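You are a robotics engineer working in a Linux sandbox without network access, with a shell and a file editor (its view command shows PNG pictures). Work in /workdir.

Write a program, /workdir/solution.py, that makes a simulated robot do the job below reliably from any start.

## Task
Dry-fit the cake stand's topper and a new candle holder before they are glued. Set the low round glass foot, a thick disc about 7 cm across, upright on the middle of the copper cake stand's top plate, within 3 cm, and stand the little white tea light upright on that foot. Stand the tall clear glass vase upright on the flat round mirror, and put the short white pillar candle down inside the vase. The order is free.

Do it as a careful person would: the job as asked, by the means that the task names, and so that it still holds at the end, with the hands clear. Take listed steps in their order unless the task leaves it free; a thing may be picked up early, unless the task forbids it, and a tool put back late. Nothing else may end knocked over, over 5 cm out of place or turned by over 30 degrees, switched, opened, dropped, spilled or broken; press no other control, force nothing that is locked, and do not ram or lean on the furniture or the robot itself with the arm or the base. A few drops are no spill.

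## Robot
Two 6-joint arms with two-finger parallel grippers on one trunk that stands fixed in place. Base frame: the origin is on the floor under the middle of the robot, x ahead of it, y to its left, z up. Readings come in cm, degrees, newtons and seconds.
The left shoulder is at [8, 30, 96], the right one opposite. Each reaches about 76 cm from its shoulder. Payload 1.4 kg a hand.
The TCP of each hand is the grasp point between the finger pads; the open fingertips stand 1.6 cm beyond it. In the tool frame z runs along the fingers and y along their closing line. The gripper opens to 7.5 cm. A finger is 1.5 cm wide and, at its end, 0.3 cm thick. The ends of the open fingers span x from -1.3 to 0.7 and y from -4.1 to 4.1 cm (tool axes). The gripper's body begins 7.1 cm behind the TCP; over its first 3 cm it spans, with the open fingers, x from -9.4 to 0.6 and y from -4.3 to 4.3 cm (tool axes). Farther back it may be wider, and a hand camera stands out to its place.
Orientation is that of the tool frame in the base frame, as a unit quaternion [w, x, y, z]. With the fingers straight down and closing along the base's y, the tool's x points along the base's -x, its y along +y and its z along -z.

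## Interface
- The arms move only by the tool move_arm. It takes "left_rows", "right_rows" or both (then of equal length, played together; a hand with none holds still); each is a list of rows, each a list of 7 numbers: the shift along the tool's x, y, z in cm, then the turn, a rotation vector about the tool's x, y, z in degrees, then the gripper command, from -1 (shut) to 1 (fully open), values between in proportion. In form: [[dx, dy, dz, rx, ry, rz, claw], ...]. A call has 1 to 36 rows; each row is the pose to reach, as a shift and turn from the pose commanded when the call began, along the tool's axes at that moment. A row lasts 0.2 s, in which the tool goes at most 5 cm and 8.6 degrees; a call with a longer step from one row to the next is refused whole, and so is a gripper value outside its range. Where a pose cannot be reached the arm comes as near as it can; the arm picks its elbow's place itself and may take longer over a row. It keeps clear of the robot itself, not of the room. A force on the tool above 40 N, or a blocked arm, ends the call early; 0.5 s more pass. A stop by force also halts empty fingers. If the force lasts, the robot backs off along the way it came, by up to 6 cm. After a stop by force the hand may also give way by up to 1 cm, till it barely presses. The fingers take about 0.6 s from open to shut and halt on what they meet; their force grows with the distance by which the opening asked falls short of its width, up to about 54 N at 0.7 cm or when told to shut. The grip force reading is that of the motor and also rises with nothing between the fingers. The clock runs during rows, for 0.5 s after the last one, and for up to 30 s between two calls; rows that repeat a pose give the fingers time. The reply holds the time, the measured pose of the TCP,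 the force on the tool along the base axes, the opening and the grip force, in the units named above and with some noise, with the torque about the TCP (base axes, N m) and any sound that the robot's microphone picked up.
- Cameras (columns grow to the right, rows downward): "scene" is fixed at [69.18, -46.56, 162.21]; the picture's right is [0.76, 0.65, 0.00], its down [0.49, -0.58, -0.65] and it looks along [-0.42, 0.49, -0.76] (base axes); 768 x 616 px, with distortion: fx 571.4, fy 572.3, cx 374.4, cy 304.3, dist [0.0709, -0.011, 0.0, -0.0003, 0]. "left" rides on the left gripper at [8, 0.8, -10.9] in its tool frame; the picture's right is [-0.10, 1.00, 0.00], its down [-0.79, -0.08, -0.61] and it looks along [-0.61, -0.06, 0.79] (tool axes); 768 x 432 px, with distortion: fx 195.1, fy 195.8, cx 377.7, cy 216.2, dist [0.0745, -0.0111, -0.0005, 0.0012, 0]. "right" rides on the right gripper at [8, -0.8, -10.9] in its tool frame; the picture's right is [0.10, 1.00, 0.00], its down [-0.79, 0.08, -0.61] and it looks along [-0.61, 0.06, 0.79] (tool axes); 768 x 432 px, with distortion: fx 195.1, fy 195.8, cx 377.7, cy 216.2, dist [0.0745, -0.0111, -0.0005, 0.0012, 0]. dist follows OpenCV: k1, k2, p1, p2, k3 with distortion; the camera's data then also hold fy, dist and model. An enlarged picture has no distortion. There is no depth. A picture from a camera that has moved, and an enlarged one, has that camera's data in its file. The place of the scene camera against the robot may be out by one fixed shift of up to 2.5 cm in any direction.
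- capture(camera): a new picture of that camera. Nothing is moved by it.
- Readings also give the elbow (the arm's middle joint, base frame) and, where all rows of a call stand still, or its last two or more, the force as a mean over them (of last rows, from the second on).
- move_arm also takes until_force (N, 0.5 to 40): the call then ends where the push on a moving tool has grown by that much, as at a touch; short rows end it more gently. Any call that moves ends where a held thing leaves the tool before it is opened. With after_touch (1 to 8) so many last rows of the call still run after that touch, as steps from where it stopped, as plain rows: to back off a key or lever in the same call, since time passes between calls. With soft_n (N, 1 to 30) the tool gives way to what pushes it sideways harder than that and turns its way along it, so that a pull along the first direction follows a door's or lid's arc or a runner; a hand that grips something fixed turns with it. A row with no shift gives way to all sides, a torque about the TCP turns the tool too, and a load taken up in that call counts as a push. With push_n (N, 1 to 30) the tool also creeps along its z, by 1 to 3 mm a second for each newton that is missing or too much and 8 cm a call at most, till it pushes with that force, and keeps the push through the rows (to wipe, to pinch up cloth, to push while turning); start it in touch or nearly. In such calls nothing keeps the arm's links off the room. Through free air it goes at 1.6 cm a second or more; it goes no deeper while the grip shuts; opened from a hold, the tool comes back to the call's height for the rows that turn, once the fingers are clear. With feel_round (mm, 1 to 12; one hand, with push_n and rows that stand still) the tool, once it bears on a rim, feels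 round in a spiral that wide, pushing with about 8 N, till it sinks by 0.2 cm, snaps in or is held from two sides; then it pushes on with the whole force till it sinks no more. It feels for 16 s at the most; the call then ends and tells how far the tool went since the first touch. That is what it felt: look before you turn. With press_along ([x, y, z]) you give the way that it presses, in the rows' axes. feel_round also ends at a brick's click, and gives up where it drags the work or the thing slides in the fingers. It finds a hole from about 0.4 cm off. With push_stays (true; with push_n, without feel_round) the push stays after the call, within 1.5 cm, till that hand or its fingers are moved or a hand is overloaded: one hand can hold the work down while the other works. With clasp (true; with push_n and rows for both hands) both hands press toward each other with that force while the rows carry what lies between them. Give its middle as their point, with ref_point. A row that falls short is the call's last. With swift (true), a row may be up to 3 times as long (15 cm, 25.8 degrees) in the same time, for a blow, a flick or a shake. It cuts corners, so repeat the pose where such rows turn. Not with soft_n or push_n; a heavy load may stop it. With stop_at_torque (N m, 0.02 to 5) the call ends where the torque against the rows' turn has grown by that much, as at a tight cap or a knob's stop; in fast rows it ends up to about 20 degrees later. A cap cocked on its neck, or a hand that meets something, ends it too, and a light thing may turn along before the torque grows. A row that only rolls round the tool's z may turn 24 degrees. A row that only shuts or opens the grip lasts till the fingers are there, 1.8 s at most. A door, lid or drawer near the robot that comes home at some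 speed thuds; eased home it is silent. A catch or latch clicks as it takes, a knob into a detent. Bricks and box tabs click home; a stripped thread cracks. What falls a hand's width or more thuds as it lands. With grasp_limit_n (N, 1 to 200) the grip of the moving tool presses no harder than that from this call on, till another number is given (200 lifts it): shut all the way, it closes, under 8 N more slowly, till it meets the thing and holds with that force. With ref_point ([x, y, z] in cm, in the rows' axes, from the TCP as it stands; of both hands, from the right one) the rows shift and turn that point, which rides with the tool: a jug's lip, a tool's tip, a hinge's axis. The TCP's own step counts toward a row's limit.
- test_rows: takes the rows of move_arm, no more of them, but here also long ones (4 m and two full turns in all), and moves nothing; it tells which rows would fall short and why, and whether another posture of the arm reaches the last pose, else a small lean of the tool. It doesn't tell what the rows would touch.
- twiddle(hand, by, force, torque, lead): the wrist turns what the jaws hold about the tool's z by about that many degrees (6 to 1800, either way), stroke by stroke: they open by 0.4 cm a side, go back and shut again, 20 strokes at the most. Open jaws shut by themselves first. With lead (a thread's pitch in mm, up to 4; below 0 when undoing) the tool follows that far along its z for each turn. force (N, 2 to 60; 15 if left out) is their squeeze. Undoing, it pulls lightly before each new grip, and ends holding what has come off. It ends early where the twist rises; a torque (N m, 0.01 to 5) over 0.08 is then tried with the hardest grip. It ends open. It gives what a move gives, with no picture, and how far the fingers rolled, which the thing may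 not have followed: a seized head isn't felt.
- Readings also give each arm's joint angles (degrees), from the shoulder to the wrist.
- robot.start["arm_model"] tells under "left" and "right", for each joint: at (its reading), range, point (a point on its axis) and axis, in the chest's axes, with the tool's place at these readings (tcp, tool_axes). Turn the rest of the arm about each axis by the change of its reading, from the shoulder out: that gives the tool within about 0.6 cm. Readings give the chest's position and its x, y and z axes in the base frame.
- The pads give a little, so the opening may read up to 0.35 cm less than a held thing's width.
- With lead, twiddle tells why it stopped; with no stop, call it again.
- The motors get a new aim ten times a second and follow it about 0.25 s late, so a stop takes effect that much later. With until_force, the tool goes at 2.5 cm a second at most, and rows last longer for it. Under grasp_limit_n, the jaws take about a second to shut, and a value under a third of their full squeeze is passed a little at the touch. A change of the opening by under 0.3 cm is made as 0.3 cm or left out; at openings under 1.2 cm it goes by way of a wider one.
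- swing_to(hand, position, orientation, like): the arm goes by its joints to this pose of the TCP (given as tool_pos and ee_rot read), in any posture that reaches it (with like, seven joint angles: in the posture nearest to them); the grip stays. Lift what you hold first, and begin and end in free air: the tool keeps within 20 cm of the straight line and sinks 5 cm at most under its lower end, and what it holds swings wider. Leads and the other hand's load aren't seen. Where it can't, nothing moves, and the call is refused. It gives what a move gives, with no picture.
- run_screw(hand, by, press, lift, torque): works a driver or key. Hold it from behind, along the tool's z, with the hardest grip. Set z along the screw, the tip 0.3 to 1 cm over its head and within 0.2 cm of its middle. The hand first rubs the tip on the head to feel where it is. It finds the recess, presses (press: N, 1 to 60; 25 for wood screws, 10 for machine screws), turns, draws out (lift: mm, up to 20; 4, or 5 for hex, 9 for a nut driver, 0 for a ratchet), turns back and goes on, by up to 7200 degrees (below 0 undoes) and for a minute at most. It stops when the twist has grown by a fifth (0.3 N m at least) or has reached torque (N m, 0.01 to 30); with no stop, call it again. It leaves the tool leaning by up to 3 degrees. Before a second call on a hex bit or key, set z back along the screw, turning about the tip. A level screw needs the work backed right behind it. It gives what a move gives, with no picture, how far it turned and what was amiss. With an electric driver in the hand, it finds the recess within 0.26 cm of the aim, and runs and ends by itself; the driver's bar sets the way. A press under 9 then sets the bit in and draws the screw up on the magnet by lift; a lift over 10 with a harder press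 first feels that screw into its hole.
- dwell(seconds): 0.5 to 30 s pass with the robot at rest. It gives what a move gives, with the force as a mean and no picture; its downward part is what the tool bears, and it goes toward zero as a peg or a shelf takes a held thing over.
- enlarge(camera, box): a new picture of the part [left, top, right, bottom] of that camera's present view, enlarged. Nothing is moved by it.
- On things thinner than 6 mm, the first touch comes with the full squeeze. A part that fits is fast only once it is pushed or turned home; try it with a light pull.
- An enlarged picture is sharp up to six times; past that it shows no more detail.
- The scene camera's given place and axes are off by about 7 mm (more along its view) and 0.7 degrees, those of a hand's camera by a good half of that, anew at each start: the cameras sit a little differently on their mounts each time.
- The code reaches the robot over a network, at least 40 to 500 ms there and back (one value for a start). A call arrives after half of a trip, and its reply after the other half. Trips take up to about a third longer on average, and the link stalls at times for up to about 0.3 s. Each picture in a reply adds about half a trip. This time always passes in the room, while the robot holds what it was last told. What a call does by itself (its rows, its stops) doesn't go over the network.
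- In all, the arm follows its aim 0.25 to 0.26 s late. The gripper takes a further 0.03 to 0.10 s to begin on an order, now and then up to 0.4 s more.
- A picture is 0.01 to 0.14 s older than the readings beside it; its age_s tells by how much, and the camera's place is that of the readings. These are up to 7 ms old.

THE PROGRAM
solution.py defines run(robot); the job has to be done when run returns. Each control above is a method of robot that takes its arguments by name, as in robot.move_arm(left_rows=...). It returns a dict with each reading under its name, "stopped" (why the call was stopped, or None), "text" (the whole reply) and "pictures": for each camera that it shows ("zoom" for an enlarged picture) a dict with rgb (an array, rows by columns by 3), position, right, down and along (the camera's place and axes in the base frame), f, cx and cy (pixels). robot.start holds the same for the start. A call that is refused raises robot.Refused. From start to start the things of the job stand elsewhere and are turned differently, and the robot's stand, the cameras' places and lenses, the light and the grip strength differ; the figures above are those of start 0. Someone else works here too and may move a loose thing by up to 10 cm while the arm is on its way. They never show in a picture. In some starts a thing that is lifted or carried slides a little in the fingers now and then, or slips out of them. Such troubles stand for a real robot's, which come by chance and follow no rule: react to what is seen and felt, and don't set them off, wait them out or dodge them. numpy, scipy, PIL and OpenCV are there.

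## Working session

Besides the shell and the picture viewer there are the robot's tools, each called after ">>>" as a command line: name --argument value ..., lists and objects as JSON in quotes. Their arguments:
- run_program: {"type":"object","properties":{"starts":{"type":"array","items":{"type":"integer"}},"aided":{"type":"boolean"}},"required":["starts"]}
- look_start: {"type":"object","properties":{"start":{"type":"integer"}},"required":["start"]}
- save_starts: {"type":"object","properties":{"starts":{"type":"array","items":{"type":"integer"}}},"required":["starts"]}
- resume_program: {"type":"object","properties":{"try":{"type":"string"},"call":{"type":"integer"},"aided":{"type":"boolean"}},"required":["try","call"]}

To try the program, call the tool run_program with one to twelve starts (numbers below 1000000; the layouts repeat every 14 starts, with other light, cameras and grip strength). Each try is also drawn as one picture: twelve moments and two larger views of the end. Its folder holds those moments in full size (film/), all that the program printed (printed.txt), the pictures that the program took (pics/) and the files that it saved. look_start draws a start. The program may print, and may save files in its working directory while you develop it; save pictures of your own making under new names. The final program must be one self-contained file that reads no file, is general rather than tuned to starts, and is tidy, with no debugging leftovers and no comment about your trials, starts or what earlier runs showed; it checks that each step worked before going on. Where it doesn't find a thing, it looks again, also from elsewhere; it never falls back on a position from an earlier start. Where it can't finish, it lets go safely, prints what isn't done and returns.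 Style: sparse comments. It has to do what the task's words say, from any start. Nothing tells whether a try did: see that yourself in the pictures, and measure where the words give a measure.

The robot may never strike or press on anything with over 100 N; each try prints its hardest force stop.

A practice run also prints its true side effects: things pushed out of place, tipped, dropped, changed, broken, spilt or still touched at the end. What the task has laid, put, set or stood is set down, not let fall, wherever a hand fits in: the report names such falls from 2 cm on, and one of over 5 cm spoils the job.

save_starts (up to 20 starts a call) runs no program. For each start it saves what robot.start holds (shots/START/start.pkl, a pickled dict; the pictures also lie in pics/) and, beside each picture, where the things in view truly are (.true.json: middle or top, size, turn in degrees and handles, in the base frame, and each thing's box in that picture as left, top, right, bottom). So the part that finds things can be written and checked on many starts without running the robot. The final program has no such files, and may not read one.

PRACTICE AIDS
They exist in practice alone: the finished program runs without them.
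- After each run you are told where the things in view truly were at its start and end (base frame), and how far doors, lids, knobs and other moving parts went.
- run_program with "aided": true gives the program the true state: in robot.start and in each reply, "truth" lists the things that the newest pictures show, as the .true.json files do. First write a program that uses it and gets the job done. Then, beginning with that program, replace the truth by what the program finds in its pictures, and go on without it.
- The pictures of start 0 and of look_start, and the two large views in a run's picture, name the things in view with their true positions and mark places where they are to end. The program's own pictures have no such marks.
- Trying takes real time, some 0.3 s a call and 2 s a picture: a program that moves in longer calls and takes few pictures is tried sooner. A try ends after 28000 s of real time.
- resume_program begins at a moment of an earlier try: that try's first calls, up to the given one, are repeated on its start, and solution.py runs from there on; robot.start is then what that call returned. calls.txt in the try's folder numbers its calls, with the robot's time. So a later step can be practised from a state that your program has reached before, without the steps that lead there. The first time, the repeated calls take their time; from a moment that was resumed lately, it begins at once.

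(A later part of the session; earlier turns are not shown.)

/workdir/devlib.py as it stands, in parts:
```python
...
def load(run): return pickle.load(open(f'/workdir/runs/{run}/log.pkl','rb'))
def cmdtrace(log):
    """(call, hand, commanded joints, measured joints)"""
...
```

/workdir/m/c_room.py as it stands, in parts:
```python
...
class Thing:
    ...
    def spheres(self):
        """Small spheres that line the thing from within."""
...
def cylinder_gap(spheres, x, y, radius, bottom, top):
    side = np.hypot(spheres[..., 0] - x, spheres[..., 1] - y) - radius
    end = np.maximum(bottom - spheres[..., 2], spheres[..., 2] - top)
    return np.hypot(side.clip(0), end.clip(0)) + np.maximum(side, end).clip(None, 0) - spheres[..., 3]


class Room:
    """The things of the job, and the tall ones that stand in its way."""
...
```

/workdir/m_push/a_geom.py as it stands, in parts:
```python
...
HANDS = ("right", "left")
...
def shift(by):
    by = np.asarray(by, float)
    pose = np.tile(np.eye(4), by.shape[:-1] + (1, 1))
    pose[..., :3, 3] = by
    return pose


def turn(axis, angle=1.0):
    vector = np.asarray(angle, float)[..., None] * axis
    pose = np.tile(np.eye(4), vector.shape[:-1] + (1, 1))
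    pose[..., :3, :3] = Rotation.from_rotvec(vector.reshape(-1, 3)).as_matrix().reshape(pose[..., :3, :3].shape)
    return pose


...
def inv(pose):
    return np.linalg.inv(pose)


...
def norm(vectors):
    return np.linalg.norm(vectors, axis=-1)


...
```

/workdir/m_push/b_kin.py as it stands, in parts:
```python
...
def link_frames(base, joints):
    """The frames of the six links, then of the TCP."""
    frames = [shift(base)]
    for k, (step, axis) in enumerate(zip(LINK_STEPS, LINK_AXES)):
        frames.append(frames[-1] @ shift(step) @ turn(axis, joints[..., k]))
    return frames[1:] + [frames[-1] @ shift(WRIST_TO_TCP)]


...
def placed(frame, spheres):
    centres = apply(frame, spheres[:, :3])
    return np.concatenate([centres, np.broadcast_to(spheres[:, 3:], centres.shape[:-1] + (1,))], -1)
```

```bash
cd /workdir && cat > t20.py <<'E'
from devlib import *
from j_job import *
for run,call in [('041_start2',223),('029_start7',146),('038_start103',183),('028_start8',192)]:
    log,_=load(run)
    tr=cmdtrace(log); idx={t[0]:t for t in tr}
    def rd(r,h):
        T=shift(r[h+'_tool_pos']); T[:3,:3]=Rotation.from_quat(np.roll(r[h+'_ee_rot'],-1)).as_matrix(); return T
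    def tru(i,name):
        for _,_,r in log[i::-1]:
            for x in r.get('truth',[]):
                if x['name']==name: return np.array(x.get('centre',x.get('top')))
    b=np.array([6,30,96.]); prev=max(i for i in idx if i<call and idx[i][1]=='left')
    aim=link_frames(b,np.radians(idx[prev][2]))[-1]; P=rd(log[prev][2],'left'); f=tru(prev,'glass foot'); S=tru(prev,"cake stand's top plate")
    H=inv(P)@shift(f-[0,0,1.22]); rows=np.array(log[call][1]['left_rows'])
    print(run,len(rows),log[call][2]['stopped'],'sag',(aim-P)[:3,3],'end',log[call][2]['left_tool_pos'], log[call][2]['left_grip_width'])
    foot=Room().foot; last=aim
    for k,w in enumerate(rows):
        T=aim@shift(w[:3])@turn(np.radians(w[3:6])); F=shift((P-aim)[:3,3])@T@H
        sp=placed(F,foot.spheres()); g=min(cylinder_gap(sp,*S[:2],r,76+lo,76+hi).min() for r,lo,hi in Room().stand.bulk)
        if k%2: print('  %d r %.1f z %.1f gap %.1f tilt %.0f step %.1f'%(k+1,norm((F[:3,3]-S)[:2]),F[2,3]-76,g,np.degrees(np.arccos(F[2,2])),norm((T-last)[:3,3])),end='\n' if k%4==3 else ' |')
        last=T
    print()
E
python3 t20.py; grep -E "^\[(222|223)\]" runs/041_start2/trace.txt | cut -c1-200
```

```text
041_start2 33 stopped in row 20 (left hand): the held thing left the tool; the commanded pose is now the measured one sag [ 0.7  -0.23  1.57] end [51.78, 20.17, 106.03] 4.28
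  2 r 25.7 z 3.6 gap 12.9 tilt 2 step 0.6 |  4 r 25.8 z 6.4 gap 12.2 tilt 4 step 1.7
  6 r 25.7 z 10.3 gap 11.8 tilt 7 step 2.1 |  8 r 25.4 z 14.1 gap 11.9 tilt 11 step 2.1
  10 r 23.8 z 16.9 gap 11.4 tilt 11 step 2.1 |  12 r 22.1 z 19.6 gap 10.3 tilt 10 step 2.1
  14 r 20.4 z 22.1 gap 8.6 tilt 11 step 2.0 |  16 r 18.7 z 24.6 gap 7.3 tilt 11 step 2.1
  18 r 15.8 z 25.9 gap 5.3 tilt 9 step 2.1 |  20 r 13.1 z 27.5 gap 4.7 tilt 7 step 2.1
  22 r 11.0 z 28.9 gap 5.7 tilt 6 step 2.1 |  24 r 9.7 z 30.2 gap 7.0 tilt 6 step 2.1
  26 r 8.4 z 30.5 gap 7.3 tilt 6 step 1.2 |  28 r 5.0 z 28.5 gap 5.4 tilt 3 step 1.9
  30 r 1.4 z 26.1 gap 3.2 tilt 1 step 2.1 |  32 r 0.4 z 25.0 gap 2.1 tilt 2 step 0.6

029_start7 31 stopped in row 21 (left hand): the held thing left the tool; the commanded pose is now the measured one sag [ 0.72 -0.19  1.77] end [54.5, 15.93, 104.4] 1.99
  2 r 20.2 z 3.9 gap 8.0 tilt 3 step 0.8 |  4 r 20.8 z 7.4 gap 7.3 tilt 4 step 2.0
  6 r 21.2 z 11.6 gap 7.5 tilt 6 step 2.1 |  8 r 21.3 z 15.8 gap 8.9 tilt 8 step 2.1
  10 r 21.1 z 20.0 gap 9.4 tilt 10 step 2.1 |  12 r 20.6 z 24.2 gap 9.0 tilt 12 step 2.1
  14 r 20.2 z 23.3 gap 8.6 tilt 10 step 2.1 |  16 r 20.0 z 20.5 gap 8.5 tilt 5 step 2.1
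  18 r 17.9 z 21.7 gap 6.4 tilt 4 step 2.1 |  20 r 14.9 z 24.6 gap 4.0 tilt 6 step 2.1
  22 r 11.6 z 27.3 gap 4.2 tilt 7 step 2.1 |  24 r 8.1 z 29.6 gap 6.3 tilt 9 step 2.1
  26 r 4.6 z 28.0 gap 4.9 tilt 5 step 2.1 |  28 r 1.0 z 25.9 gap 2.8 tilt 3 step 2.1
  30 r 0.5 z 24.9 gap 1.9 tilt 3 step 0.6 |
038_start103 19 None sag [ 0.41 -0.32  1.49] end [53.5, 9.66, 111.76] 6.98
  2 r 17.8 z 3.2 gap 6.7 tilt 2 step 0.6 |  4 r 18.1 z 5.1 gap 5.7 tilt 3 step 1.0
  6 r 18.4 z 8.1 gap 4.8 tilt 6 step 1.7 |  8 r 18.5 z 12.1 gap 4.9 tilt 8 step 2.1
  10 r 18.4 z 15.7 gap 6.3 tilt 11 step 1.7 |  12 r 18.0 z 19.3 gap 6.4 tilt 13 step 2.0
  14 r 17.2 z 23.4 gap 5.5 tilt 16 step 2.1 |  16 r 16.2 z 27.5 gap 6.1 tilt 19 step 2.1
  18 r 14.8 z 31.4 gap 8.3 tilt 22 step 2.1 |
028_start8 19 None sag [ 0.72 -0.15  1.71] end [56.18, 8.79, 111.83] 6.62
  2 r 18.2 z 3.3 gap 6.8 tilt 3 step 0.6 |  4 r 18.6 z 5.2 gap 5.8 tilt 4 step 1.0
  6 r 18.9 z 7.6 gap 5.2 tilt 6 step 1.3 |  8 r 19.1 z 10.7 gap 5.3 tilt 9 step 1.7
  10 r 19.2 z 14.6 gap 6.3 tilt 12 step 2.0 |  12 r 19.1 z 18.2 gap 7.8 tilt 15 step 1.9
  14 r 18.6 z 22.2 gap 7.0 tilt 18 step 2.1 |  16 r 17.9 z 26.2 gap 6.9 tilt 21 step 2.1
  18 r 17.0 z 30.1 gap 8.4 tilt 25 step 2.1 |
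[222]    settle err [-0.05  0.01  0.11] rot 0.2
[222]    route left gaps 1.4 1.4 2.7
[223] TROUBLE the left arm was stopped | stopped in row 20 (left hand): the held thing left the tool; the commanded pose is now the measured one 283.7
```

```bash
cd /workdir; cat > t21.py <<'E'
from devlib import *
from j_job import *
def rd(r,h):
    T=shift(r[h+'_tool_pos']); T[:3,:3]=Rotation.from_quat(np.roll(r[h+'_ee_rot'],-1)).as_matrix(); return T
lo,hi=float(sys.argv[2]),float(sys.argv[3])
for f in sorted(glob.glob('runs/'+sys.argv[1]+'/log.pkl')):
    try: log,_=pickle.load(open(f,'rb'))
    except Exception: continue
    cur=None; aim={h:rd(log[0][2],h) for h in HANDS}
    for i,(n,k,r) in enumerate(log):
        if n!='move_arm': continue
        h='left' if 'left_rows' in k else 'right'; rows=np.array(k[h+'_rows']); g=rows[-1,6]; w=r[h+'_grip_width']
        T=aim[h]@shift(rows[:,:3])@turn(np.radians(rows[:,3:6])); aim[h]=rd(r,h) if r['stopped'] else T[-1]
        if 'grasp_limit_n' in k and g==-1 and lo<w<hi and not cur: cur=dict(h=h,up=T[-1][2,:3],s=[f'F{k["grasp_limit_n"]} {w:.2f}'],w=w,i=i)
        elif cur and h==cur['h']:
            if g>-1: print(f[5:-8],*cur['s']); cur=None; continue
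            up=T[:,:3,:3]@cur['up']; t=np.degrees(np.arccos(up[:,2].clip(-1,1))).max()
            if len(rows)>14 or abs(w-cur['w'])>.05: cur['s'].append(f'[{i-cur["i"]}:{len(rows)}r t{t:.0f} {w-cur["w"]:+.2f}{" OUT" if r["stopped"] else ""}]'); cur['w']=w
            if r['stopped']: print(f[5:-8],*cur['s']); cur=None
E
python3 t21.py '0[1-4]*' 6.4 7.4 | grep -v "^04[3-6]" | cut -c1-150
```

```text
019_start2 F30 7.04 [5:30r t13 -2.69 OUT]
022_start11 F30 7.03 [5:36r t27 +0.00]
022_start2 F30 7.07 [5:28r t22 -0.22]
023_start0 F30 7.10 [3:19r t19 +0.00] [4:18r t10 +0.00]
023_start1 F30 7.10 [4:30r t27 +0.00]
023_start3 F30 7.10 [3:36r t23 +0.00]
023_start4 F30 7.06 [3:20r t28 +0.00] [4:19r t26 +0.00]
024_start10 F30 7.04 [3:20r t22 +0.00] [4:20r t16 +0.00]
024_start12 F30 7.10 [3:21r t28 -0.03] [4:21r t18 +0.00]
024_start13 F30 7.07 [2:34r t22 +0.00]
024_start5 F30 7.04 [3:20r t30 -0.02] [4:20r t20 +0.00]
024_start6 F30 7.04 [2:5r t2 -2.66 OUT]
024_start6 F30 7.01 [3:27r t62 -0.11] [4:27r t58 -0.12]
024_start7 F30 7.04 [3:21r t32 +0.00] [4:20r t24 +0.00]
025_start9 F30 7.09 [3:26r t8 +0.00]
027_start7 F30 7.04 [3:29r t20 +0.00]
028_start11 F30 7.03 [3:28r t7 +0.00]
028_start3 F30 7.01 [3:30r t18 +0.00]
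028_start7 F30 7.01 [3:31r t10 +0.00]
028_start8 F30 6.93 [3:19r t27 -0.31] [4:18r t28 +0.00]
029_start3 F30 7.03 [3:36r t20 +0.00]
029_start7 F30 7.03 [3:31r t13 -5.04 OUT]
038_start103 F15 7.07 [2:5r t2 -0.09] [3:19r t24 +0.00] [4:19r t27 +0.00]
038_start7 F15 7.06 [2:1r t3 -0.20] [4:25r t18 +0.00]
041_start2 F15 7.08 [3:33r t12 -2.80 OUT]
```

```bash
cd /workdir; ls; ls m dev; wc -l m/*; cat build.py
```

```text
build.py
cache
dev
devlib.py
m
m_pinch
m_push
mkcache.py
mkreplay.py
mont.py
o1
o2
pics
reach.py
reg0.py
runs
shots
solution.py
src
start0
t.py
t10.py
t11.py
t12.py
t13.py
t14.py
t15.py
t16.py
t17.py
t18.py
t19.py
t2.py
t20.py
t21.py
t3.py
t4.py
t5.py
t6.py
t7.py
t8.py
t9.py
tab.py
tplan.py
tr.sh
v
dev:
drags.py
endure.py
endure2.py
endure3.py
force.py
jam.py
prof.py
raw.py
rec.py
s1.py
s2.py
s3.py
trace.py

m:
a_geom.py
b_kin.py
c_room.py
d_view.py
e_arm.py
f_plan.py
g_calib.py
h_find.py
i_eyes.py
j_job.py
   69 m/a_geom.py
   64 m/b_kin.py
  110 m/c_room.py
  145 m/d_view.py
  196 m/e_arm.py
  145 m/f_plan.py
  127 m/g_calib.py
   76 m/h_find.py
  120 m/i_eyes.py
  262 m/j_job.py
 1314 total
import sys,re,glob
def build(extra=()):
    out=[]
    for f in sorted(glob.glob('/workdir/m/[a-z]_*.py'))+list(extra):
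        s=re.sub(r'^from [a-z]_\w+ import \*\n','',open(f).read(),flags=re.M)
        out.append(s.strip('\n'))
    return '\n\n\n'.join(out)+'\n'
if __name__=='__main__': open('/workdir/solution.py','w').write(build(sys.argv[1:]))
```

```bash
cd /workdir; cat m/a_geom.py m/c_room.py m/d_view.py
```

```text
"""Sets the glass foot and the tea light on the cake stand, and the vase with the candle on the mirror."""
import itertools
from dataclasses import dataclass

import cv2
import numpy as np
from scipy import ndimage
from scipy.optimize import least_squares
from scipy.spatial.transform import Rotation

TABLE = 76.0
HANDS = ("right", "left")
X, Y, Z = np.eye(3)


class Trouble(Exception):
    """A step did not work."""


# ---------------------------------------------------------------- geometry (cm, radians, 4 x 4 poses)

def shift(by):
    by = np.asarray(by, float)
    pose = np.tile(np.eye(4), by.shape[:-1] + (1, 1))
    pose[..., :3, 3] = by
    return pose


def turn(axis, angle=1.0):
    vector = np.asarray(angle, float)[..., None] * axis
    pose = np.tile(np.eye(4), vector.shape[:-1] + (1, 1))
    pose[..., :3, :3] = Rotation.from_rotvec(vector.reshape(-1, 3)).as_matrix().reshape(pose[..., :3, :3].shape)
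    return pose


def twist(six):
    return shift(six[:3]) @ turn(six[3:])


def untwist(pose):
    return np.concatenate([pose[..., :3, 3], Rotation.from_matrix(pose[..., :3, :3]).as_rotvec()], -1)


def inv(pose):
    return np.linalg.inv(pose)


def apply(pose, points):
    origin = pose[..., None, :3, 3] if pose.ndim > 2 else pose[:3, 3]
    return points @ pose[..., :3, :3].swapaxes(-1, -2) + origin


def norm(vectors):
    return np.linalg.norm(vectors, axis=-1)


def grid(*axes):
    return np.stack(np.meshgrid(*axes, indexing="ij"), -1)


def downward(heading, pitch, roll=0.0):
    """Tool orientation: fingers down, leaning by pitch toward the heading and by roll along the closing line."""
    return turn(Z, heading) @ turn(X, roll) @ turn(Y, np.pi - np.asarray(pitch))


def given_pose(picture):
    pose = shift(picture["position"])
    pose[:3, :3] = Rotation.from_matrix(np.array([picture[axis] for axis in ("right", "down", "along")]).T).as_matrix()
    return pose
from b_kin import *
# ---------------------------------------------------------------- the things and the room

@dataclass(eq=False)
class Thing:
    """A round thing; its frame lies in the middle of its underside."""
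    name: str
    bulk: list                      # cylinders: radius, bottom, top
    outline: list                   # convex pieces: how much greyer than the table, and (radius, height) pairs
    least: float                    # the likeness from which it counts as seen
    seat: float = 0.0               # height of the surface that another thing stands on
    play: float = 0.0               # how far from its middle that thing may stand
    mouth: float = 0.0              # how low the TCP can go over it
    rough: float = 0.0              # how far its true outline strays from the round one
    pose: np.ndarray = None
    missing: bool = True
    mishaps: int = 0

    @property
    def radius(self):
        return max(part[0] for part in self.bulk)

    @property
    def height(self):
        return self.bulk[-1][2]

    @property
    def place(self):
        return self.pose[:3, 3]

    @property
    def top(self):
        return self.place + self.seat * Z

    def stands_on(self, other):
        if self.missing or other.missing:
            return False
        off = self.place - other.top
        return norm(off[:2]) < other.play and abs(off[2]) < 1

    def box(self, margin):
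        side = self.radius + margin
        return apply(self.pose, grid([-side, side], [-side, side], [-1, self.height + 1]).reshape(-1, 3))

    def spheres(self):
        """Small spheres that line the thing from within."""
        rings = []
        for radius, bottom, top in self.bulk:
            size = min(0.8, (top - bottom) / 2)
            for z in np.linspace(bottom + size, top - size, int((top - bottom) / 4) + 1):
                rings.append(np.c_[circle(radius - size, z, 8), np.full(8, size)])
        return np.vstack(rings)


def circle(radius, z, count):
    angles = np.arange(count) * 2 * np.pi / count
    return np.stack([radius * np.cos(angles), radius * np.sin(angles), np.full(count, z)], -1)


def cylinder_gap(spheres, x, y, radius, bottom, top):
    side = np.hypot(spheres[..., 0] - x, spheres[..., 1] - y) - radius
    end = np.maximum(bottom - spheres[..., 2], spheres[..., 2] - top)
    return np.hypot(side.clip(0), end.clip(0)) + np.maximum(side, end).clip(None, 0) - spheres[..., 3]


class Room:
    """The things of the job, and the tall ones that stand in its way."""

    def __init__(self):
        self.stand = Thing("cake stand", [(4.4, 0, 21), (10.2, 9.5, 11.4), (8.1, 21, 22.9)],
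                           [(-0.3, [(7.85, 22.7)]), (-0.3, [(9.95, 10.9)])], 0.13, seat=21.6, play=2.7, rough=0.3)
        self.mirror = Thing("mirror", [(6.35, 0, 0.3)], [(1, [(6.35, 0.3)])], 0.33, seat=0.3, play=2)
        self.vase = Thing("vase", [(4.1, 0, 18)], [(1, [(4.05, 0.1), (4.05, 18)]), (0, [(4, 0.1)]), (0, [(3.95, 18)])],
                          0.17, seat=0.9, play=1.8, mouth=18.5)
        self.candle = Thing("pillar candle", [(2.9, 0, 9.4)],
                            [(1, [(2.8, 0.1), (2.8, 9.1)]), (1, [(2.82, 9.1)]), (0.5, [(2.05, 8.45)])], 0.21)
        self.foot = Thing("glass foot", [(3.6, 0, 1.7), (2.2, 1.7, 2.45)],
                          [(1, [(3.6, 0.25), (2.95, 1.8), (2.1, 2.5)]), (0, [(3.62, 0.06)])], 0.21, seat=2.45, play=1.5)
        self.light = Thing("tea light", [(1.9, 0, 1.7), (0.5, 1.7, 3.6)],
                           [(0.5, [(1.85, 0.15), (1.85, 1.7)]), (1, [(1.85, 1.7)]), (0.5, [(1.62, 1.7)])], 0.27)
        holders = [Thing("candle holder", [(4.4, 0, top)],
                         [(-1, [(3.95, top)]), (0.5, [(4.25, top - 10.7), (4.25, top)])], 0.15) for top in (19.6, 23.6)]
        spool = Thing("ribbon spool", [(4.8, 0, 5.9)],
                      [(-0.5, [(4.7, 5.8)]), (-0.5, [(1.25, 5.8)]), (0.5, [(4.75, 0.1)])], 0.18)
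        self.needed = [self.stand, self.mirror, self.vase, self.candle, self.foot, self.light]
        self.things = [*holders, spool, *self.needed]
        self.goals = {self.vase: self.mirror, self.candle: self.vase, self.foot: self.stand, self.light: self.foot}
        self.stacks = [(self.stand, self.foot, self.light), (self.mirror, self.vase, self.candle)]

    def stack_of(self, thing):
        return next((stack for stack in self.stacks if thing in stack), (thing,))

    def beneath(self, thing):
        """What a thing may touch where it stands."""
        return [self.mirror, *([self.stand] if thing.place[2] > TABLE + 20 else [])]

    def undone(self):
        return [thing for thing, support in self.goals.items() if not thing.stands_on(support)]

    def gaps(self, spheres, ignore=(), floor=TABLE):
        """How far spheres stay from the trunk, from the things and above a given height."""
        x, z, size = spheres[..., 0], spheres[..., 2], spheres[..., 3]
        gap = np.minimum(np.maximum(x - 14, z - 89.5) - size, cylinder_gap(spheres, 0, 0, 6, 0, 200))
        gap = np.minimum(gap, z - floor - size)
        for thing in self.things:
            if thing.pose is not None and thing not in ignore:
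                px, py, pz = thing.place
                for radius, bottom, top in thing.bulk:
                    gap = np.minimum(gap, cylinder_gap(spheres, px, py, radius, pz + bottom, pz + top))
        return gap
from c_room import *
# ---------------------------------------------------------------- pictures

MAP_SIZE = (320, 240)


class View:
    """A picture with the pose of its camera, and with what hides parts of it."""

    def __init__(self, picture, pose, cover=(), filled=1):
        self.rgb, self.pose, self.cover, self.filled = picture["rgb"], pose, cover, filled
        self.focal = np.array([picture["f"], picture.get("fy", picture["f"])])
        self.centre = np.array([picture["cx"], picture["cy"]])
        self.dist = np.array(picture.get("dist", np.zeros(5)))
        self.size = np.array(self.rgb.shape[1::-1])
        self.layers = {}

    @property
    def eye(self):
        return self.pose[:3, 3]

    def seen_from(self, other):
        """The same picture with the pose and the cover of another view."""
        self.pose, self.cover, self.layers = other.pose, other.cover, {}
        return self

    def project(self, points):
        local = (points - self.eye) @ self.pose[:3, :3]
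        flat = local[..., :2] / local[..., 2:].clip(1e-3)
        if self.dist.any():
            k1, k2, p1, p2, _ = self.dist
            r2 = (flat ** 2).sum(-1, keepdims=True).clip(0, 5)
            flat = flat * (1 + r2 * (k1 + k2 * r2) + 2 * (flat @ [[p2], [p1]]).clip(-0.1, 0.1)) + r2 * [p2, p1]
        return flat * self.focal + self.centre

    def rays(self, points):
        local = (points - self.eye) @ self.pose[:3, :3]
        return local / norm(local)[..., None]

    def sample(self, image, pixels, outside=0.0):
        flat = pixels.reshape(-1, 2).clip(-9, 30000).astype(np.float32)
        rows = np.pad(flat, ((0, -len(flat) % 1000), (0, 0))).reshape(-1, 1000, 2)
        values = cv2.remap(image, rows, None, cv2.INTER_LINEAR, borderValue=[outside] * 4)
        return values.reshape(-1, *image.shape[2:])[:len(flat)].reshape(pixels.shape[:-1] + image.shape[2:])

    def clear(self):
        """A small map of the picture: 1 where it shows the room, 0 where something covers it."""
        if "clear" not in self.layers:
            pixels = (grid(*(np.linspace(0, 1, n) for n in MAP_SIZE[::-1]))[..., ::-1] * (self.size - 1)).reshape(-1, 1, 2)
            matrix = np.c_[np.r_[np.diag(self.focal), [[0, 0]]], [*self.centre, 1]]
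            rays = np.c_[cv2.undistortPoints(pixels, matrix, self.dist)[:, 0], np.ones(len(pixels))]
            rays = rays / norm(rays)[:, None] @ self.pose[:3, :3].T
            free = np.ones(len(rays), np.float32)
            for *centre, radius in self.cover:
                span = norm(centre - self.eye)
                if span > 1.5 * radius:
                    free[rays @ (centre - self.eye) > np.sqrt(span ** 2 - radius ** 2)] = 0
            self.layers["clear"] = free.reshape(MAP_SIZE[::-1]) * self.filled
        return self.layers["clear"]

    def clearness(self, pixels):
        return self.sample(self.clear(), pixels * (np.array(MAP_SIZE) - 1) / (self.size - 1))

    def shows(self, points):
        return self.clearness(self.project(points)) > 0.9

    def light(self):
        return np.log(self.rgb.astype(np.float32) + 10)

    def edges(self, blur, pixels):
        """At each pixel: the doubled angle of an edge times its saturated strength, then the way it gets greyer."""
        blur = 2 ** (np.round(2 * np.log2(np.clip(blur, 1, 40))) / 2)
        size = tuple(self.size // max(1, int(blur / 2.5)))
        scale = size / self.size
        if blur not in self.layers:
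            wide, fine = blur * scale[0], max(1.0, 0.4 * blur * scale[0])
            pair = self.light() @ np.float32([[0.3, -1], [0.4, 0], [0.3, 1]])
            pair = cv2.GaussianBlur(cv2.resize(pair, size, interpolation=cv2.INTER_AREA), (0, 0), fine)
            gx, gy = (cv2.Sobel(pair, -1, *order, scale=fine / 8) for order in ((1, 0), (0, 1)))
            power = gx ** 2 + gy ** 2 + np.float32([0.008, 0.005]) ** 2
            lines = np.dstack([gx[..., 0] ** 2 - gy[..., 0] ** 2, 2 * gx[..., 0] * gy[..., 0]]) / power[..., :1]
            greyer = np.dstack([gx[..., 1], gy[..., 1]]) / np.sqrt(power[..., 1:])
            field = np.dstack([lines, greyer]) * cv2.resize(self.clear(), size)[..., None]
            field = cv2.GaussianBlur(field, (0, 0), 0.6 * wide) - cv2.blur(field, (int(4 * wide) * 2 + 1,) * 2)
            self.layers[blur] = (100 * field + 128.5).clip(0, 255).astype(np.uint8)
        return (self.sample(self.layers[blur], (pixels + 0.5) * scale - 0.5, 128) - np.float32(128)) / 100

    def support(self, points, steps, outer, leeway):
        """How well the picture bears out short strokes in space, 1 at best, and what share of them it shows.

        A stroke marked as outer has a thing to its left (in the picture) that is greyer than the table.
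        """
        pixels = self.project(points)
        stroke = self.project(points + 0.1 * steps) - pixels
        length = norm(stroke) + 1e-9
        tx, ty = stroke[..., 0] / length, stroke[..., 1] / length
        field = self.edges(leeway * self.focal[0] / np.median(norm(points - self.eye)), pixels)
        fit = field[..., 0] * (ty ** 2 - tx ** 2) - 2 * field[..., 1] * tx * ty
        fit = fit + outer * (field[..., 2] * ty - field[..., 3] * tx)
        length /= length.sum(-1, keepdims=True)
        return (fit * length).sum(-1), (self.clearness(pixels) * length).sum(-1)


def climb(score, spread, leeways, count=300):
    """The parameters near zero with the best score(parameters, leeway), by ever closer random tries."""
    random, best = np.random.default_rng(0), np.zeros(len(spread))
    for leeway in leeways:
        for closer in (1, 0.5, 0.25):
            tries = best + random.normal(0, closer * leeway / leeways[0], (count, len(spread))) * spread
            tries[0] = best
            scores = score(tries, leeway) - 0.003 * ((tries / spread) ** 2).sum(1)
            best = tries[scores.argmax()]
    return best


def enlarged(robot, camera, view, points, zoom=6):
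    """One sharp picture of the part of a view that holds the points, stitched from enlargements of at least that zoom."""
    pixels = view.project(points)
    low, high = pixels.min(0).clip(0, view.size), pixels.max(0).clip(0, view.size)
    if (high - low).min() < 8:
        return view
    counts = np.ceil((high - low) * zoom / view.size).astype(int)
    step = (high - low) / counts
    half = 0.53 * view.size * max(1 / 6, (step / view.size).max())
    tiles = []
    for index in np.ndindex(*counts):
        middle = np.clip(low + (np.array(index) + 0.5) * step, half.clip(0, view.size / 2),
                         (view.size - half).clip(view.size / 2))
        box = np.r_[(middle - half).clip(0), (middle + half).clip(0, view.size)]
        tiles.append(robot.enlarge(camera=camera, box=box.round().astype(int).tolist())["pictures"]["zoom"])
    focal = tiles[0]["f"]
    spans = np.array([(np.array([[0, 0], tile["rgb"].shape[1::-1]]) - [tile["cx"], tile["cy"]]) * focal / tile["f"]
                      for tile in tiles])
    corner = spans[:, 0].min(0)
    size = tuple(np.round(spans[:, 1].max(0) - corner).astype(int))
    total, weight = np.zeros(size[::-1] + (3,), np.float32), np.zeros(size[::-1], np.float32)
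    for tile, span in zip(tiles, spans):
        warp = np.c_[np.eye(2) * focal / tile["f"], span[0] - corner]
        inside = ndimage.distance_transform_cdt(np.pad(np.ones(tile["rgb"].shape[:2]), 1))[1:-1, 1:-1]
        inside = cv2.warpAffine(inside.astype(np.float32), warp, size)
        total += cv2.warpAffine(tile["rgb"], warp, size, borderMode=cv2.BORDER_REPLICATE) * inside[..., None]
        weight += inside
    picture = {"rgb": (total / (weight[..., None] + 1e-6)).round().astype(np.uint8),
               "f": focal, "cx": -corner[0], "cy": -corner[1]}
    return View(picture, view.pose, view.cover, cv2.erode(cv2.resize(weight, MAP_SIZE), None) > 0)
```

```bash
cd /workdir; cat m/e_arm.py m/f_plan.py
```

```text
from c_room import *
# ---------------------------------------------------------------- moving an arm

FRICTION = np.radians([0.18, 0.48, 0.28, 0.18, 0.12, 0.18])
LIMIT_RESERVE = np.radians([20, 6, 8, 1.5, 7, 3.5])


def resample(path, shares, along=None):
    along = np.linspace(0, 1, len(path)) if along is None else along
    return np.stack([np.interp(shares, along, column) for column in path.T], -1)


def straight(start, goal, count):
    way = untwist(inv(start) @ goal) * np.linspace(0, 1, count)[:, None]
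    return start @ shift(way[:, :3]) @ turn(way[:, 3:])


class Arm:
    """Joint angles here are the true ones: those read, plus an offset that the hand camera measures."""

    def __init__(self, robot, hand, room):
        self.robot, self.hand, self.room = robot, hand, room
        self.side = 1 if hand == "left" else -1
        self.base = np.add(robot.start["chest position"], [*robot.start["arm_model"][hand]["point"][0][:2], 0])
        self.reply = robot.start
        self.aim = self.read_pose()
        self.given_mount = inv(self.aim) @ given_pose(robot.start["pictures"][hand])
        self.mount = self.given_mount
        self.offset = self.usual_offset = np.zeros(6)
        self.sure = False
        self.lag, self.sense = np.zeros(6), np.zeros(6)
        self.opening = OPEN
        self.grip = self.load = self.hold = None
        self.random = np.random.default_rng(0)

    def read(self, name):
        return self.reply[f"{self.hand}_{name}"]

    def read_pose(self):
        pose = shift(self.read("tool_pos"))
        pose[:3, :3] = Rotation.from_quat(np.roll(self.read("ee_rot"), -1)).as_matrix()
        return pose

    def tool(self, joints):
        return link_frames(self.base, joints)[-1]

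    def solve(self, pose):
        return solve_joints(self.base, pose)

    def slack(self, joints):
        return slack(joints - self.offset)

    def reach(self, poses):
        """Joint angles for the poses; where one is out of reach, the fingers lean as little as will do."""
        joints = self.solve(poses[:, None] @ turn(Y, np.radians(sorted(range(-10, 11), key=abs))))
        return joints[np.arange(len(poses)), self.slack(joints).clip(None, -0.7 * LIMIT_RESERVE.min()).argmax(1)]

    @property
    def joints(self):
        return self.solve(self.read_pose()) + self.offset

    @property
    def pose(self):
        return self.tool(self.joints)

    def bulk(self, joints, opening=None):
        """The spheres of the arm without its fingers, and those of the fingers."""
        frames = link_frames(self.base, joints)
        fingers = finger_spheres(self.read("grip_width") if opening is None else opening)
        return np.concatenate([placed(frames[k], part) for k, part in BULK.items()], -2), placed(frames[-1], fingers)

    def gaps(self, joints):
        carried = [placed(self.tool(joints) @ self.hold, self.load.spheres())] if self.load else []
        return self.room.gaps(np.concatenate([*self.bulk(joints), *carried], -2), ignore=[self.load])

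    def send(self, aims, **options):
        steps = untwist(inv(self.aim) @ aims)
        rows = np.c_[steps[:, :3], np.degrees(steps[:, 3:]), np.full(len(steps), 2 * self.opening / OPEN - 1)]
        self.reply = self.robot.move_arm(**{f"{self.hand}_rows": rows.tolist()}, **options)
        self.aim = aims[-1]
        if self.reply["stopped"] or "out of reach" in self.reply["text"]:
            self.aim = self.read_pose()
            raise Trouble(f"the {self.hand} arm was stopped")

    def set_fingers(self, opening, force=200):
        self.opening = opening
        self.send(np.array([self.aim] * 2), grasp_limit_n=force)

    def follow(self, path):
        """Runs along a joint path, the slower the nearer to things, leading each joint by its friction."""
        path = resample(path, np.linspace(0, 1, 200))
        pace = np.clip(self.gaps(path[1:]).min(-1) / 1.5, 1, 2.2 if self.load else 3.5)
        aims = [self.solve(self.aim)]
        for before, after in zip(path, path[1:]):
            self.sense = np.clip(self.sense + (after - before) / np.radians(0.2), -1, 1)
            aims.append(after - self.offset + self.lag + self.sense * FRICTION)
        aims = np.clip(aims, LOWEST - LIMIT_RESERVE, HIGHEST + LIMIT_RESERVE)
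        poses = self.tool(aims)
        steps = untwist(inv(poses[:-1]) @ poses[1:])
        along = np.cumsum([0, *np.maximum(norm(steps[:, :3]) / pace, norm(steps[:, 3:]) / np.radians(6)) + 1e-9])
        speeds = np.array([1.0] if along[-1] < 0.5 else [0.25, 0.6, *np.ones(int(along[-1])), 0.6, 0.3, 0.1])
        poses = self.tool(resample(aims, np.cumsum(speeds) / speeds.sum() * along[-1], along))
        for part in np.array_split(poses, (len(poses) + 35) // 36):
            self.send(part)

    def glide(self, goal, press=0.0):
        """Moves the tool in a straight line, aiming all the way that far below it."""
        path = self.reach(shift(-press * Z) @ straight(self.pose, goal, 12))
        if self.slack(path[-1]) < -LIMIT_RESERVE.min():
            raise Trouble(f"the {self.hand} arm cannot reach that far")
        self.follow(path)

    def settle(self, goal, within=0.25, tries=3):
        """Works off what the tool trails behind a goal in free air."""
        weights = np.array([1, 1, 1, 10, 10, 10])
        for _ in range(tries):
            now, pose = self.joints, self.pose
            error = untwist(inv(pose) @ goal) * weights
            if norm(error) < within:
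                break
            if norm(error) > 6:
                raise Trouble(f"the {self.hand} arm has not arrived")
            effect = untwist(inv(pose) @ self.tool(now + 1e-3 * np.eye(6))) * weights * 1e3
            step = np.linalg.solve(effect @ effect.T + 12 * np.eye(6), effect @ error)
            self.lag = self.solve(self.aim) - (now - self.offset) - self.sense * FRICTION
            self.follow(np.array([now, now + 0.9 * step]))

    def route(self, goal):
        """A short joint path, found by bending the straight one, clear of the room and of the first joint's axis."""
        knots = np.linspace(self.joints, goal, 5)
        blend = resample(np.eye(5), np.linspace(0, 1, 33))
        bends = np.array([[0, 0.7, 1, 0.7, 0], [0, 1, 0.4, 0, 0], [0, 0, 0.4, 1, 0]]).T
        for spread, count in ((0, 1), (0.3, 120), (0.2, 60), (0.1, 60), (0.05, 60)):
            noise = self.random.normal(0, spread, (count, 3, 6)) * [0.5, 1, 1, 1, 0.5, 0.5]
            noise[0] = 0
            tries = knots + bends @ noise
            tries[:, 1:-1] = tries[:, 1:-1].clip(LOWEST + self.offset + 0.03, HIGHEST + self.offset - 0.03)
            paths = blend @ tries
            tools = self.tool(paths)
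            wrists = apply(tools, -WRIST_TO_TCP[None])[..., 0, :] - self.base
            gaps = np.minimum(self.gaps(paths).min(-1), norm(wrists[..., :2]) - 10)
            steps = norm(np.diff(tools[..., :3, 3], axis=1)) + 10 * norm(np.diff(paths, axis=1))
            strain = 3 * (3.5 - gaps).clip(0) ** 2
            if self.load:
                strain += 10 * (1 - (tools @ self.hold)[..., 2, 2])
            best = np.argmin((steps * (1 + strain[:, 1:] + strain[:, :-1])).sum(1))
            knots, gaps = tries[best], gaps[best]
            if not spread and gaps.min() > min(3, gaps[0] - 0.05, gaps[-1] - 0.05):
                break
        if gaps.min() < min(1.5, gaps[0] - 0.3, gaps[-1] - 0.3):
            raise Trouble(f"there is no free way for the {self.hand} arm")
        return knots

    def travel(self, goal):
        if not self.load:
            self.lag, self.offset = np.zeros(6), self.usual_offset
        if norm(self.solve(goal) - self.joints) > 0.04:
            self.follow(self.route(self.solve(goal)))

    def withdraw(self):
        """Lifts the hand out of a close spot, as far as that gains room and the arm reaches."""
        path = self.reach(shift(np.linspace(0, 14, 29)[:, None] * Z) @ self.pose)
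        gaps = self.gaps(path)
        free = (gaps > gaps[0].clip(None, 0.5) - 0.1).all(1) & (self.slack(path) > -LIMIT_RESERVE.min())
        last = np.where(np.logical_and.accumulate(free), gaps.min(1).clip(None, 3), -np.inf).argmax()
        if last:
            self.follow(path[:last + 1])

    def rise(self):
        """Lifts the hand over everything: aside as little as needed, then straight up."""
        now, ways = self.pose, []
        heading = np.arctan2(*(now[:2, 3] - self.base[:2])[::-1])
        for step, pitch in itertools.product(grid(np.arange(-6, 1, 1.5), np.arange(-6, 9.1, 1.5), [0]).reshape(-1, 3),
                                             np.radians([15, 22, 30])):
            aside = shift(step) @ now
            top = shift([*aside[:2, 3], 107]) @ downward(heading, pitch)
            path = self.solve(np.concatenate([straight(now, aside, 4), straight(aside, top, 10)]))
            if self.slack(path[4:]).min() > 0:
                gaps = self.gaps(path)
                strain = 3 * ((2.5 - gaps[4:]).clip(0) ** 2).max(1).sum()
                strain += 30 * (gaps[0].clip(None, 1.5) - gaps[1:4]).clip(0).max()
                ways.append((norm(step) + 5 * pitch + strain, path))
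        if not ways:
            raise Trouble(f"the {self.hand} hand cannot be lifted")
        path = min(ways, key=lambda way: way[0])[1]
        self.follow(path[:4])
        self.follow(path[4:])

    def outlook(self, swing, reach=34, height=107, pitch=20, spin=0):
        """A pose above everything; swing counts in degrees toward the other arm."""
        heading = -self.side * np.radians(swing)
        place = [self.base[0] + reach * np.cos(heading), self.base[1] + reach * np.sin(heading), height]
        return shift(place) @ downward(heading, np.radians(pitch)) @ turn(Z, np.radians(spin))

    def park(self):
        self.travel(self.outlook(-50, reach=26))
from e_arm import *
# ---------------------------------------------------------------- choosing how to move a thing

HEADINGS = turn(Z, np.radians(np.arange(0, 360, 10)))
PATIENCE = 6                        # mishaps after which a thing is left alone
CLUTTER = 3.0                       # the height of low things that lie about, like the glue gun


@dataclass
class Grip:
    """How the fingers meet a thing: a point of the tool is brought to a point of the thing."""
    on_tool: tuple
    on_thing: list                  # the choices
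    best_pitch: float
    opening: float
    rise: float                     # how far above the grasp the hand comes and goes
    width: tuple = None             # least and most that the fingers read while they hold it
    force: float = 200
    hover: float = 2.8              # the room under the load: more than it can slide down in the fingers
    press: float = 0.0              # how far the fingertips are aimed beyond what they rest on

    def choices(self):
        """Tool poses in the thing's frame, and what each costs."""
        for point, pitch in itertools.product(self.on_thing, range(-10, 61, 5)):
            yield (shift(point) @ downward(0, np.radians(pitch)) @ shift(np.negative(self.on_tool)),
                   ((pitch - self.best_pitch) / 15) ** 2)


GRIPS = {
    "vase": Grip((-1.2, 0, -1.2), [(0, 3.95, 17.7), (0, -3.95, 17.7)], 20, 3.4, 5.5, (0.15, 1.2), hover=4.2),
    "pillar candle": Grip((-0.2, 0, 1.3), [(0, 0, 7.9)], 25, OPEN, 4.2, (4.9, 6.1)),
    "glass foot": Grip((0.3, 0, 1.6), [(0, 0, 0.1)], 15, OPEN, 4.5, (6.5, 7.3), force=15, press=0.8),
    "tea light": Grip((0, 0, 1.3), [(0, 0, 0.9)], 15, 5.8, 4.5, (3.1, 4.1), force=20),
}
# Shut fingertips move a thing along x: they press on the foot's top, and stand behind the tea light.
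PUSHES = {
    "glass foot": Grip((0.3, 0, 1.6), [(0.9, 0, 2.45)], 10, 0, 1.8, press=2.2),
    "tea light": Grip((0, 0, 1.6), [(-2.9, 0, 1)], 10, 0, 2.4),
}
PUSH_LEANS = grid(np.arange(-30, 46, 15), np.arange(-60, 61, 20)).reshape(-1, 2)
FINGER_SIDES = np.array([[0, 0, -1], [-0.7, 0, -0.7]])


@dataclass
class Move:
    cost: float
    thing: Thing
    arm: Arm = None
    grip: Grip = None
    grasp: np.ndarray = None        # the tool in the thing's frame
    push: np.ndarray = None         # the way, if the thing is only to be pushed along the table


def stance_costs(arm, tools, rise, opening, touched, held=None):
    """What it costs to stand at each tool pose and to rise from it; infinite where the arm can't."""
    joints = arm.solve(shift(np.linspace(0, rise, 3)[:, None] * Z)[:, None] @ tools)
    reserve = np.degrees(arm.slack(joints).min(0))
    able = reserve > 1
    costs = np.full(len(tools), np.inf)
    if able.any():
        joints = joints[:, able]
        body, fingers = arm.bulk(joints, opening)
        gap = np.minimum(arm.room.gaps(body, [held], floor=TABLE + CLUTTER).min((0, 2)),
                         arm.room.gaps(fingers, touched, floor=0).min((0, 2)) + 0.5)
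        stretch = (40 - np.degrees(joints[..., 2].min(0))).clip(0)
        costs[able] = (np.where(gap > 0.7, (4 - gap).clip(0) ** 2, np.inf) + ((8 - reserve[able]).clip(0) / 5) ** 2
                       + (stretch / 12) ** 2 + joints[0, :, 4] ** 2 + 0.5 * joints[0, :, 5] ** 2)
    return costs


def release_poses(support, grip, grasps):
    """Tool poses that let go of a thing on the support, and how far above them the thing clears its top."""
    seated = shift(support.top) @ grasps
    short = np.clip(support.place[2] + support.mouth - seated[..., 2, 3].min(), 0, None)
    return shift(short * Z) @ seated, support.height + grip.hover - support.seat - short


def best_release(arm, thing, support, grasp):
    """The cost of setting the thing on the support with this grasp, and the grasp turned to its best heading."""
    grip, touched = GRIPS[thing.name], [thing, support, arm.room.goals.get(support)]
    costs = stance_costs(arm, *release_poses(support, grip, HEADINGS @ grasp), grip.opening, touched, thing)
    return costs.min(), HEADINGS[costs.argmin()] @ grasp


def best_move(arms, thing):
    grip, best = GRIPS[thing.name], Move(np.inf, thing)
    for arm, (grasp, cost) in itertools.product(arms, sorted(grip.choices(), key=lambda choice: choice[1])):
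        cost += thing.mishaps * arm.random.uniform(0, 1.5)
        if cost < best.cost:
            costs = cost + stance_costs(arm, thing.pose @ HEADINGS @ grasp, grip.rise, grip.opening,
                                        [thing, *arm.room.beneath(thing)])
            if costs.min() < best.cost:
                costs += best_release(arm, thing, arm.room.goals[thing], grasp)[0]
            if costs.min() < best.cost:
                best = Move(costs.min(), thing, arm, grip, HEADINGS[costs.argmin()] @ grasp)
    return best


def best_push(arms, thing):
    """How to push a hemmed-in thing to where it can be gripped."""
    room, start, grip, best = arms[0].room, thing.pose, PUSHES[thing.name], Move(np.inf, thing)
    tips = (HEADINGS[:, None] @ downward(0, *np.radians(PUSH_LEANS.T)) @ shift(np.negative(grip.on_tool))).reshape(-1, 4, 4)
    leaning = np.tile(norm((PUSH_LEANS - [grip.best_pitch, 0]) / 30) ** 2, len(HEADINGS))
    sides = tips[:, :3, :3] @ FINGER_SIDES.T
    for length, heading in itertools.product((3.5, 6, 9, 12), HEADINGS[::2]):
        way, grasps = heading[:3, 0], shift(apply(heading, np.array(grip.on_thing[0]))) @ tips
        steps = shift(np.linspace(0, length, 4)[:, None] * way) @ start
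        gaps = room.gaps(placed(steps, thing.spheres()), [thing], floor=0).min(1)
        thing.pose = steps[-1]
        onward = length / 2 + best_move(arms, thing).cost if gaps.min() >= min(gaps[0], 1) else np.inf
        thing.pose = start
        overhang = np.degrees(np.arctan2(way @ sides, Z @ sides)).max(1).clip(0) * (not grip.press)
        onward += leaning + np.where(overhang < 62, (overhang / 18) ** 2, np.inf)
        for arm in arms:
            costs = onward + thing.mishaps * arm.random.uniform(0, 1.5, len(tips))
            for step in steps:
                left = costs < best.cost
                if left.any():
                    costs[left] += stance_costs(arm, step @ grasps[left], grip.rise, 0, [thing, *room.beneath(thing)]) / 2
            if costs.min() < best.cost:
                best = Move(costs.min(), thing, arm, grip, grasps[costs.argmin()], length * way)
    return best


def next_move(arms, room):
    """The first move of the order that leaves the hands the most room; things are pushed only where no order will do."""
    known = {}

    def cheapest(pushing):
        undone = tuple(room.undone())
        if (undone, pushing) not in known:
            options = []
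            for thing in undone:
                support, pose = room.goals[thing], thing.pose
                if not (thing.missing or support.missing or support in undone) and thing.mishaps < PATIENCE:
                    move = best_move(arms, thing)
                    if pushing and not move.arm and thing.name in PUSHES:
                        move = best_push(arms, thing)
                    thing.pose = shift(support.top)
                    options.append((min(move.cost, 1000) + 0.99 * cheapest(pushing)[0], move))
                    thing.pose = pose
            known[undone, pushing] = min(options, key=lambda option: (not option[1].arm, option[0]), default=(0, None))
        return known[undone, pushing]

    return cheapest(pushing=cheapest(pushing=False)[0] > 500)[1]
```

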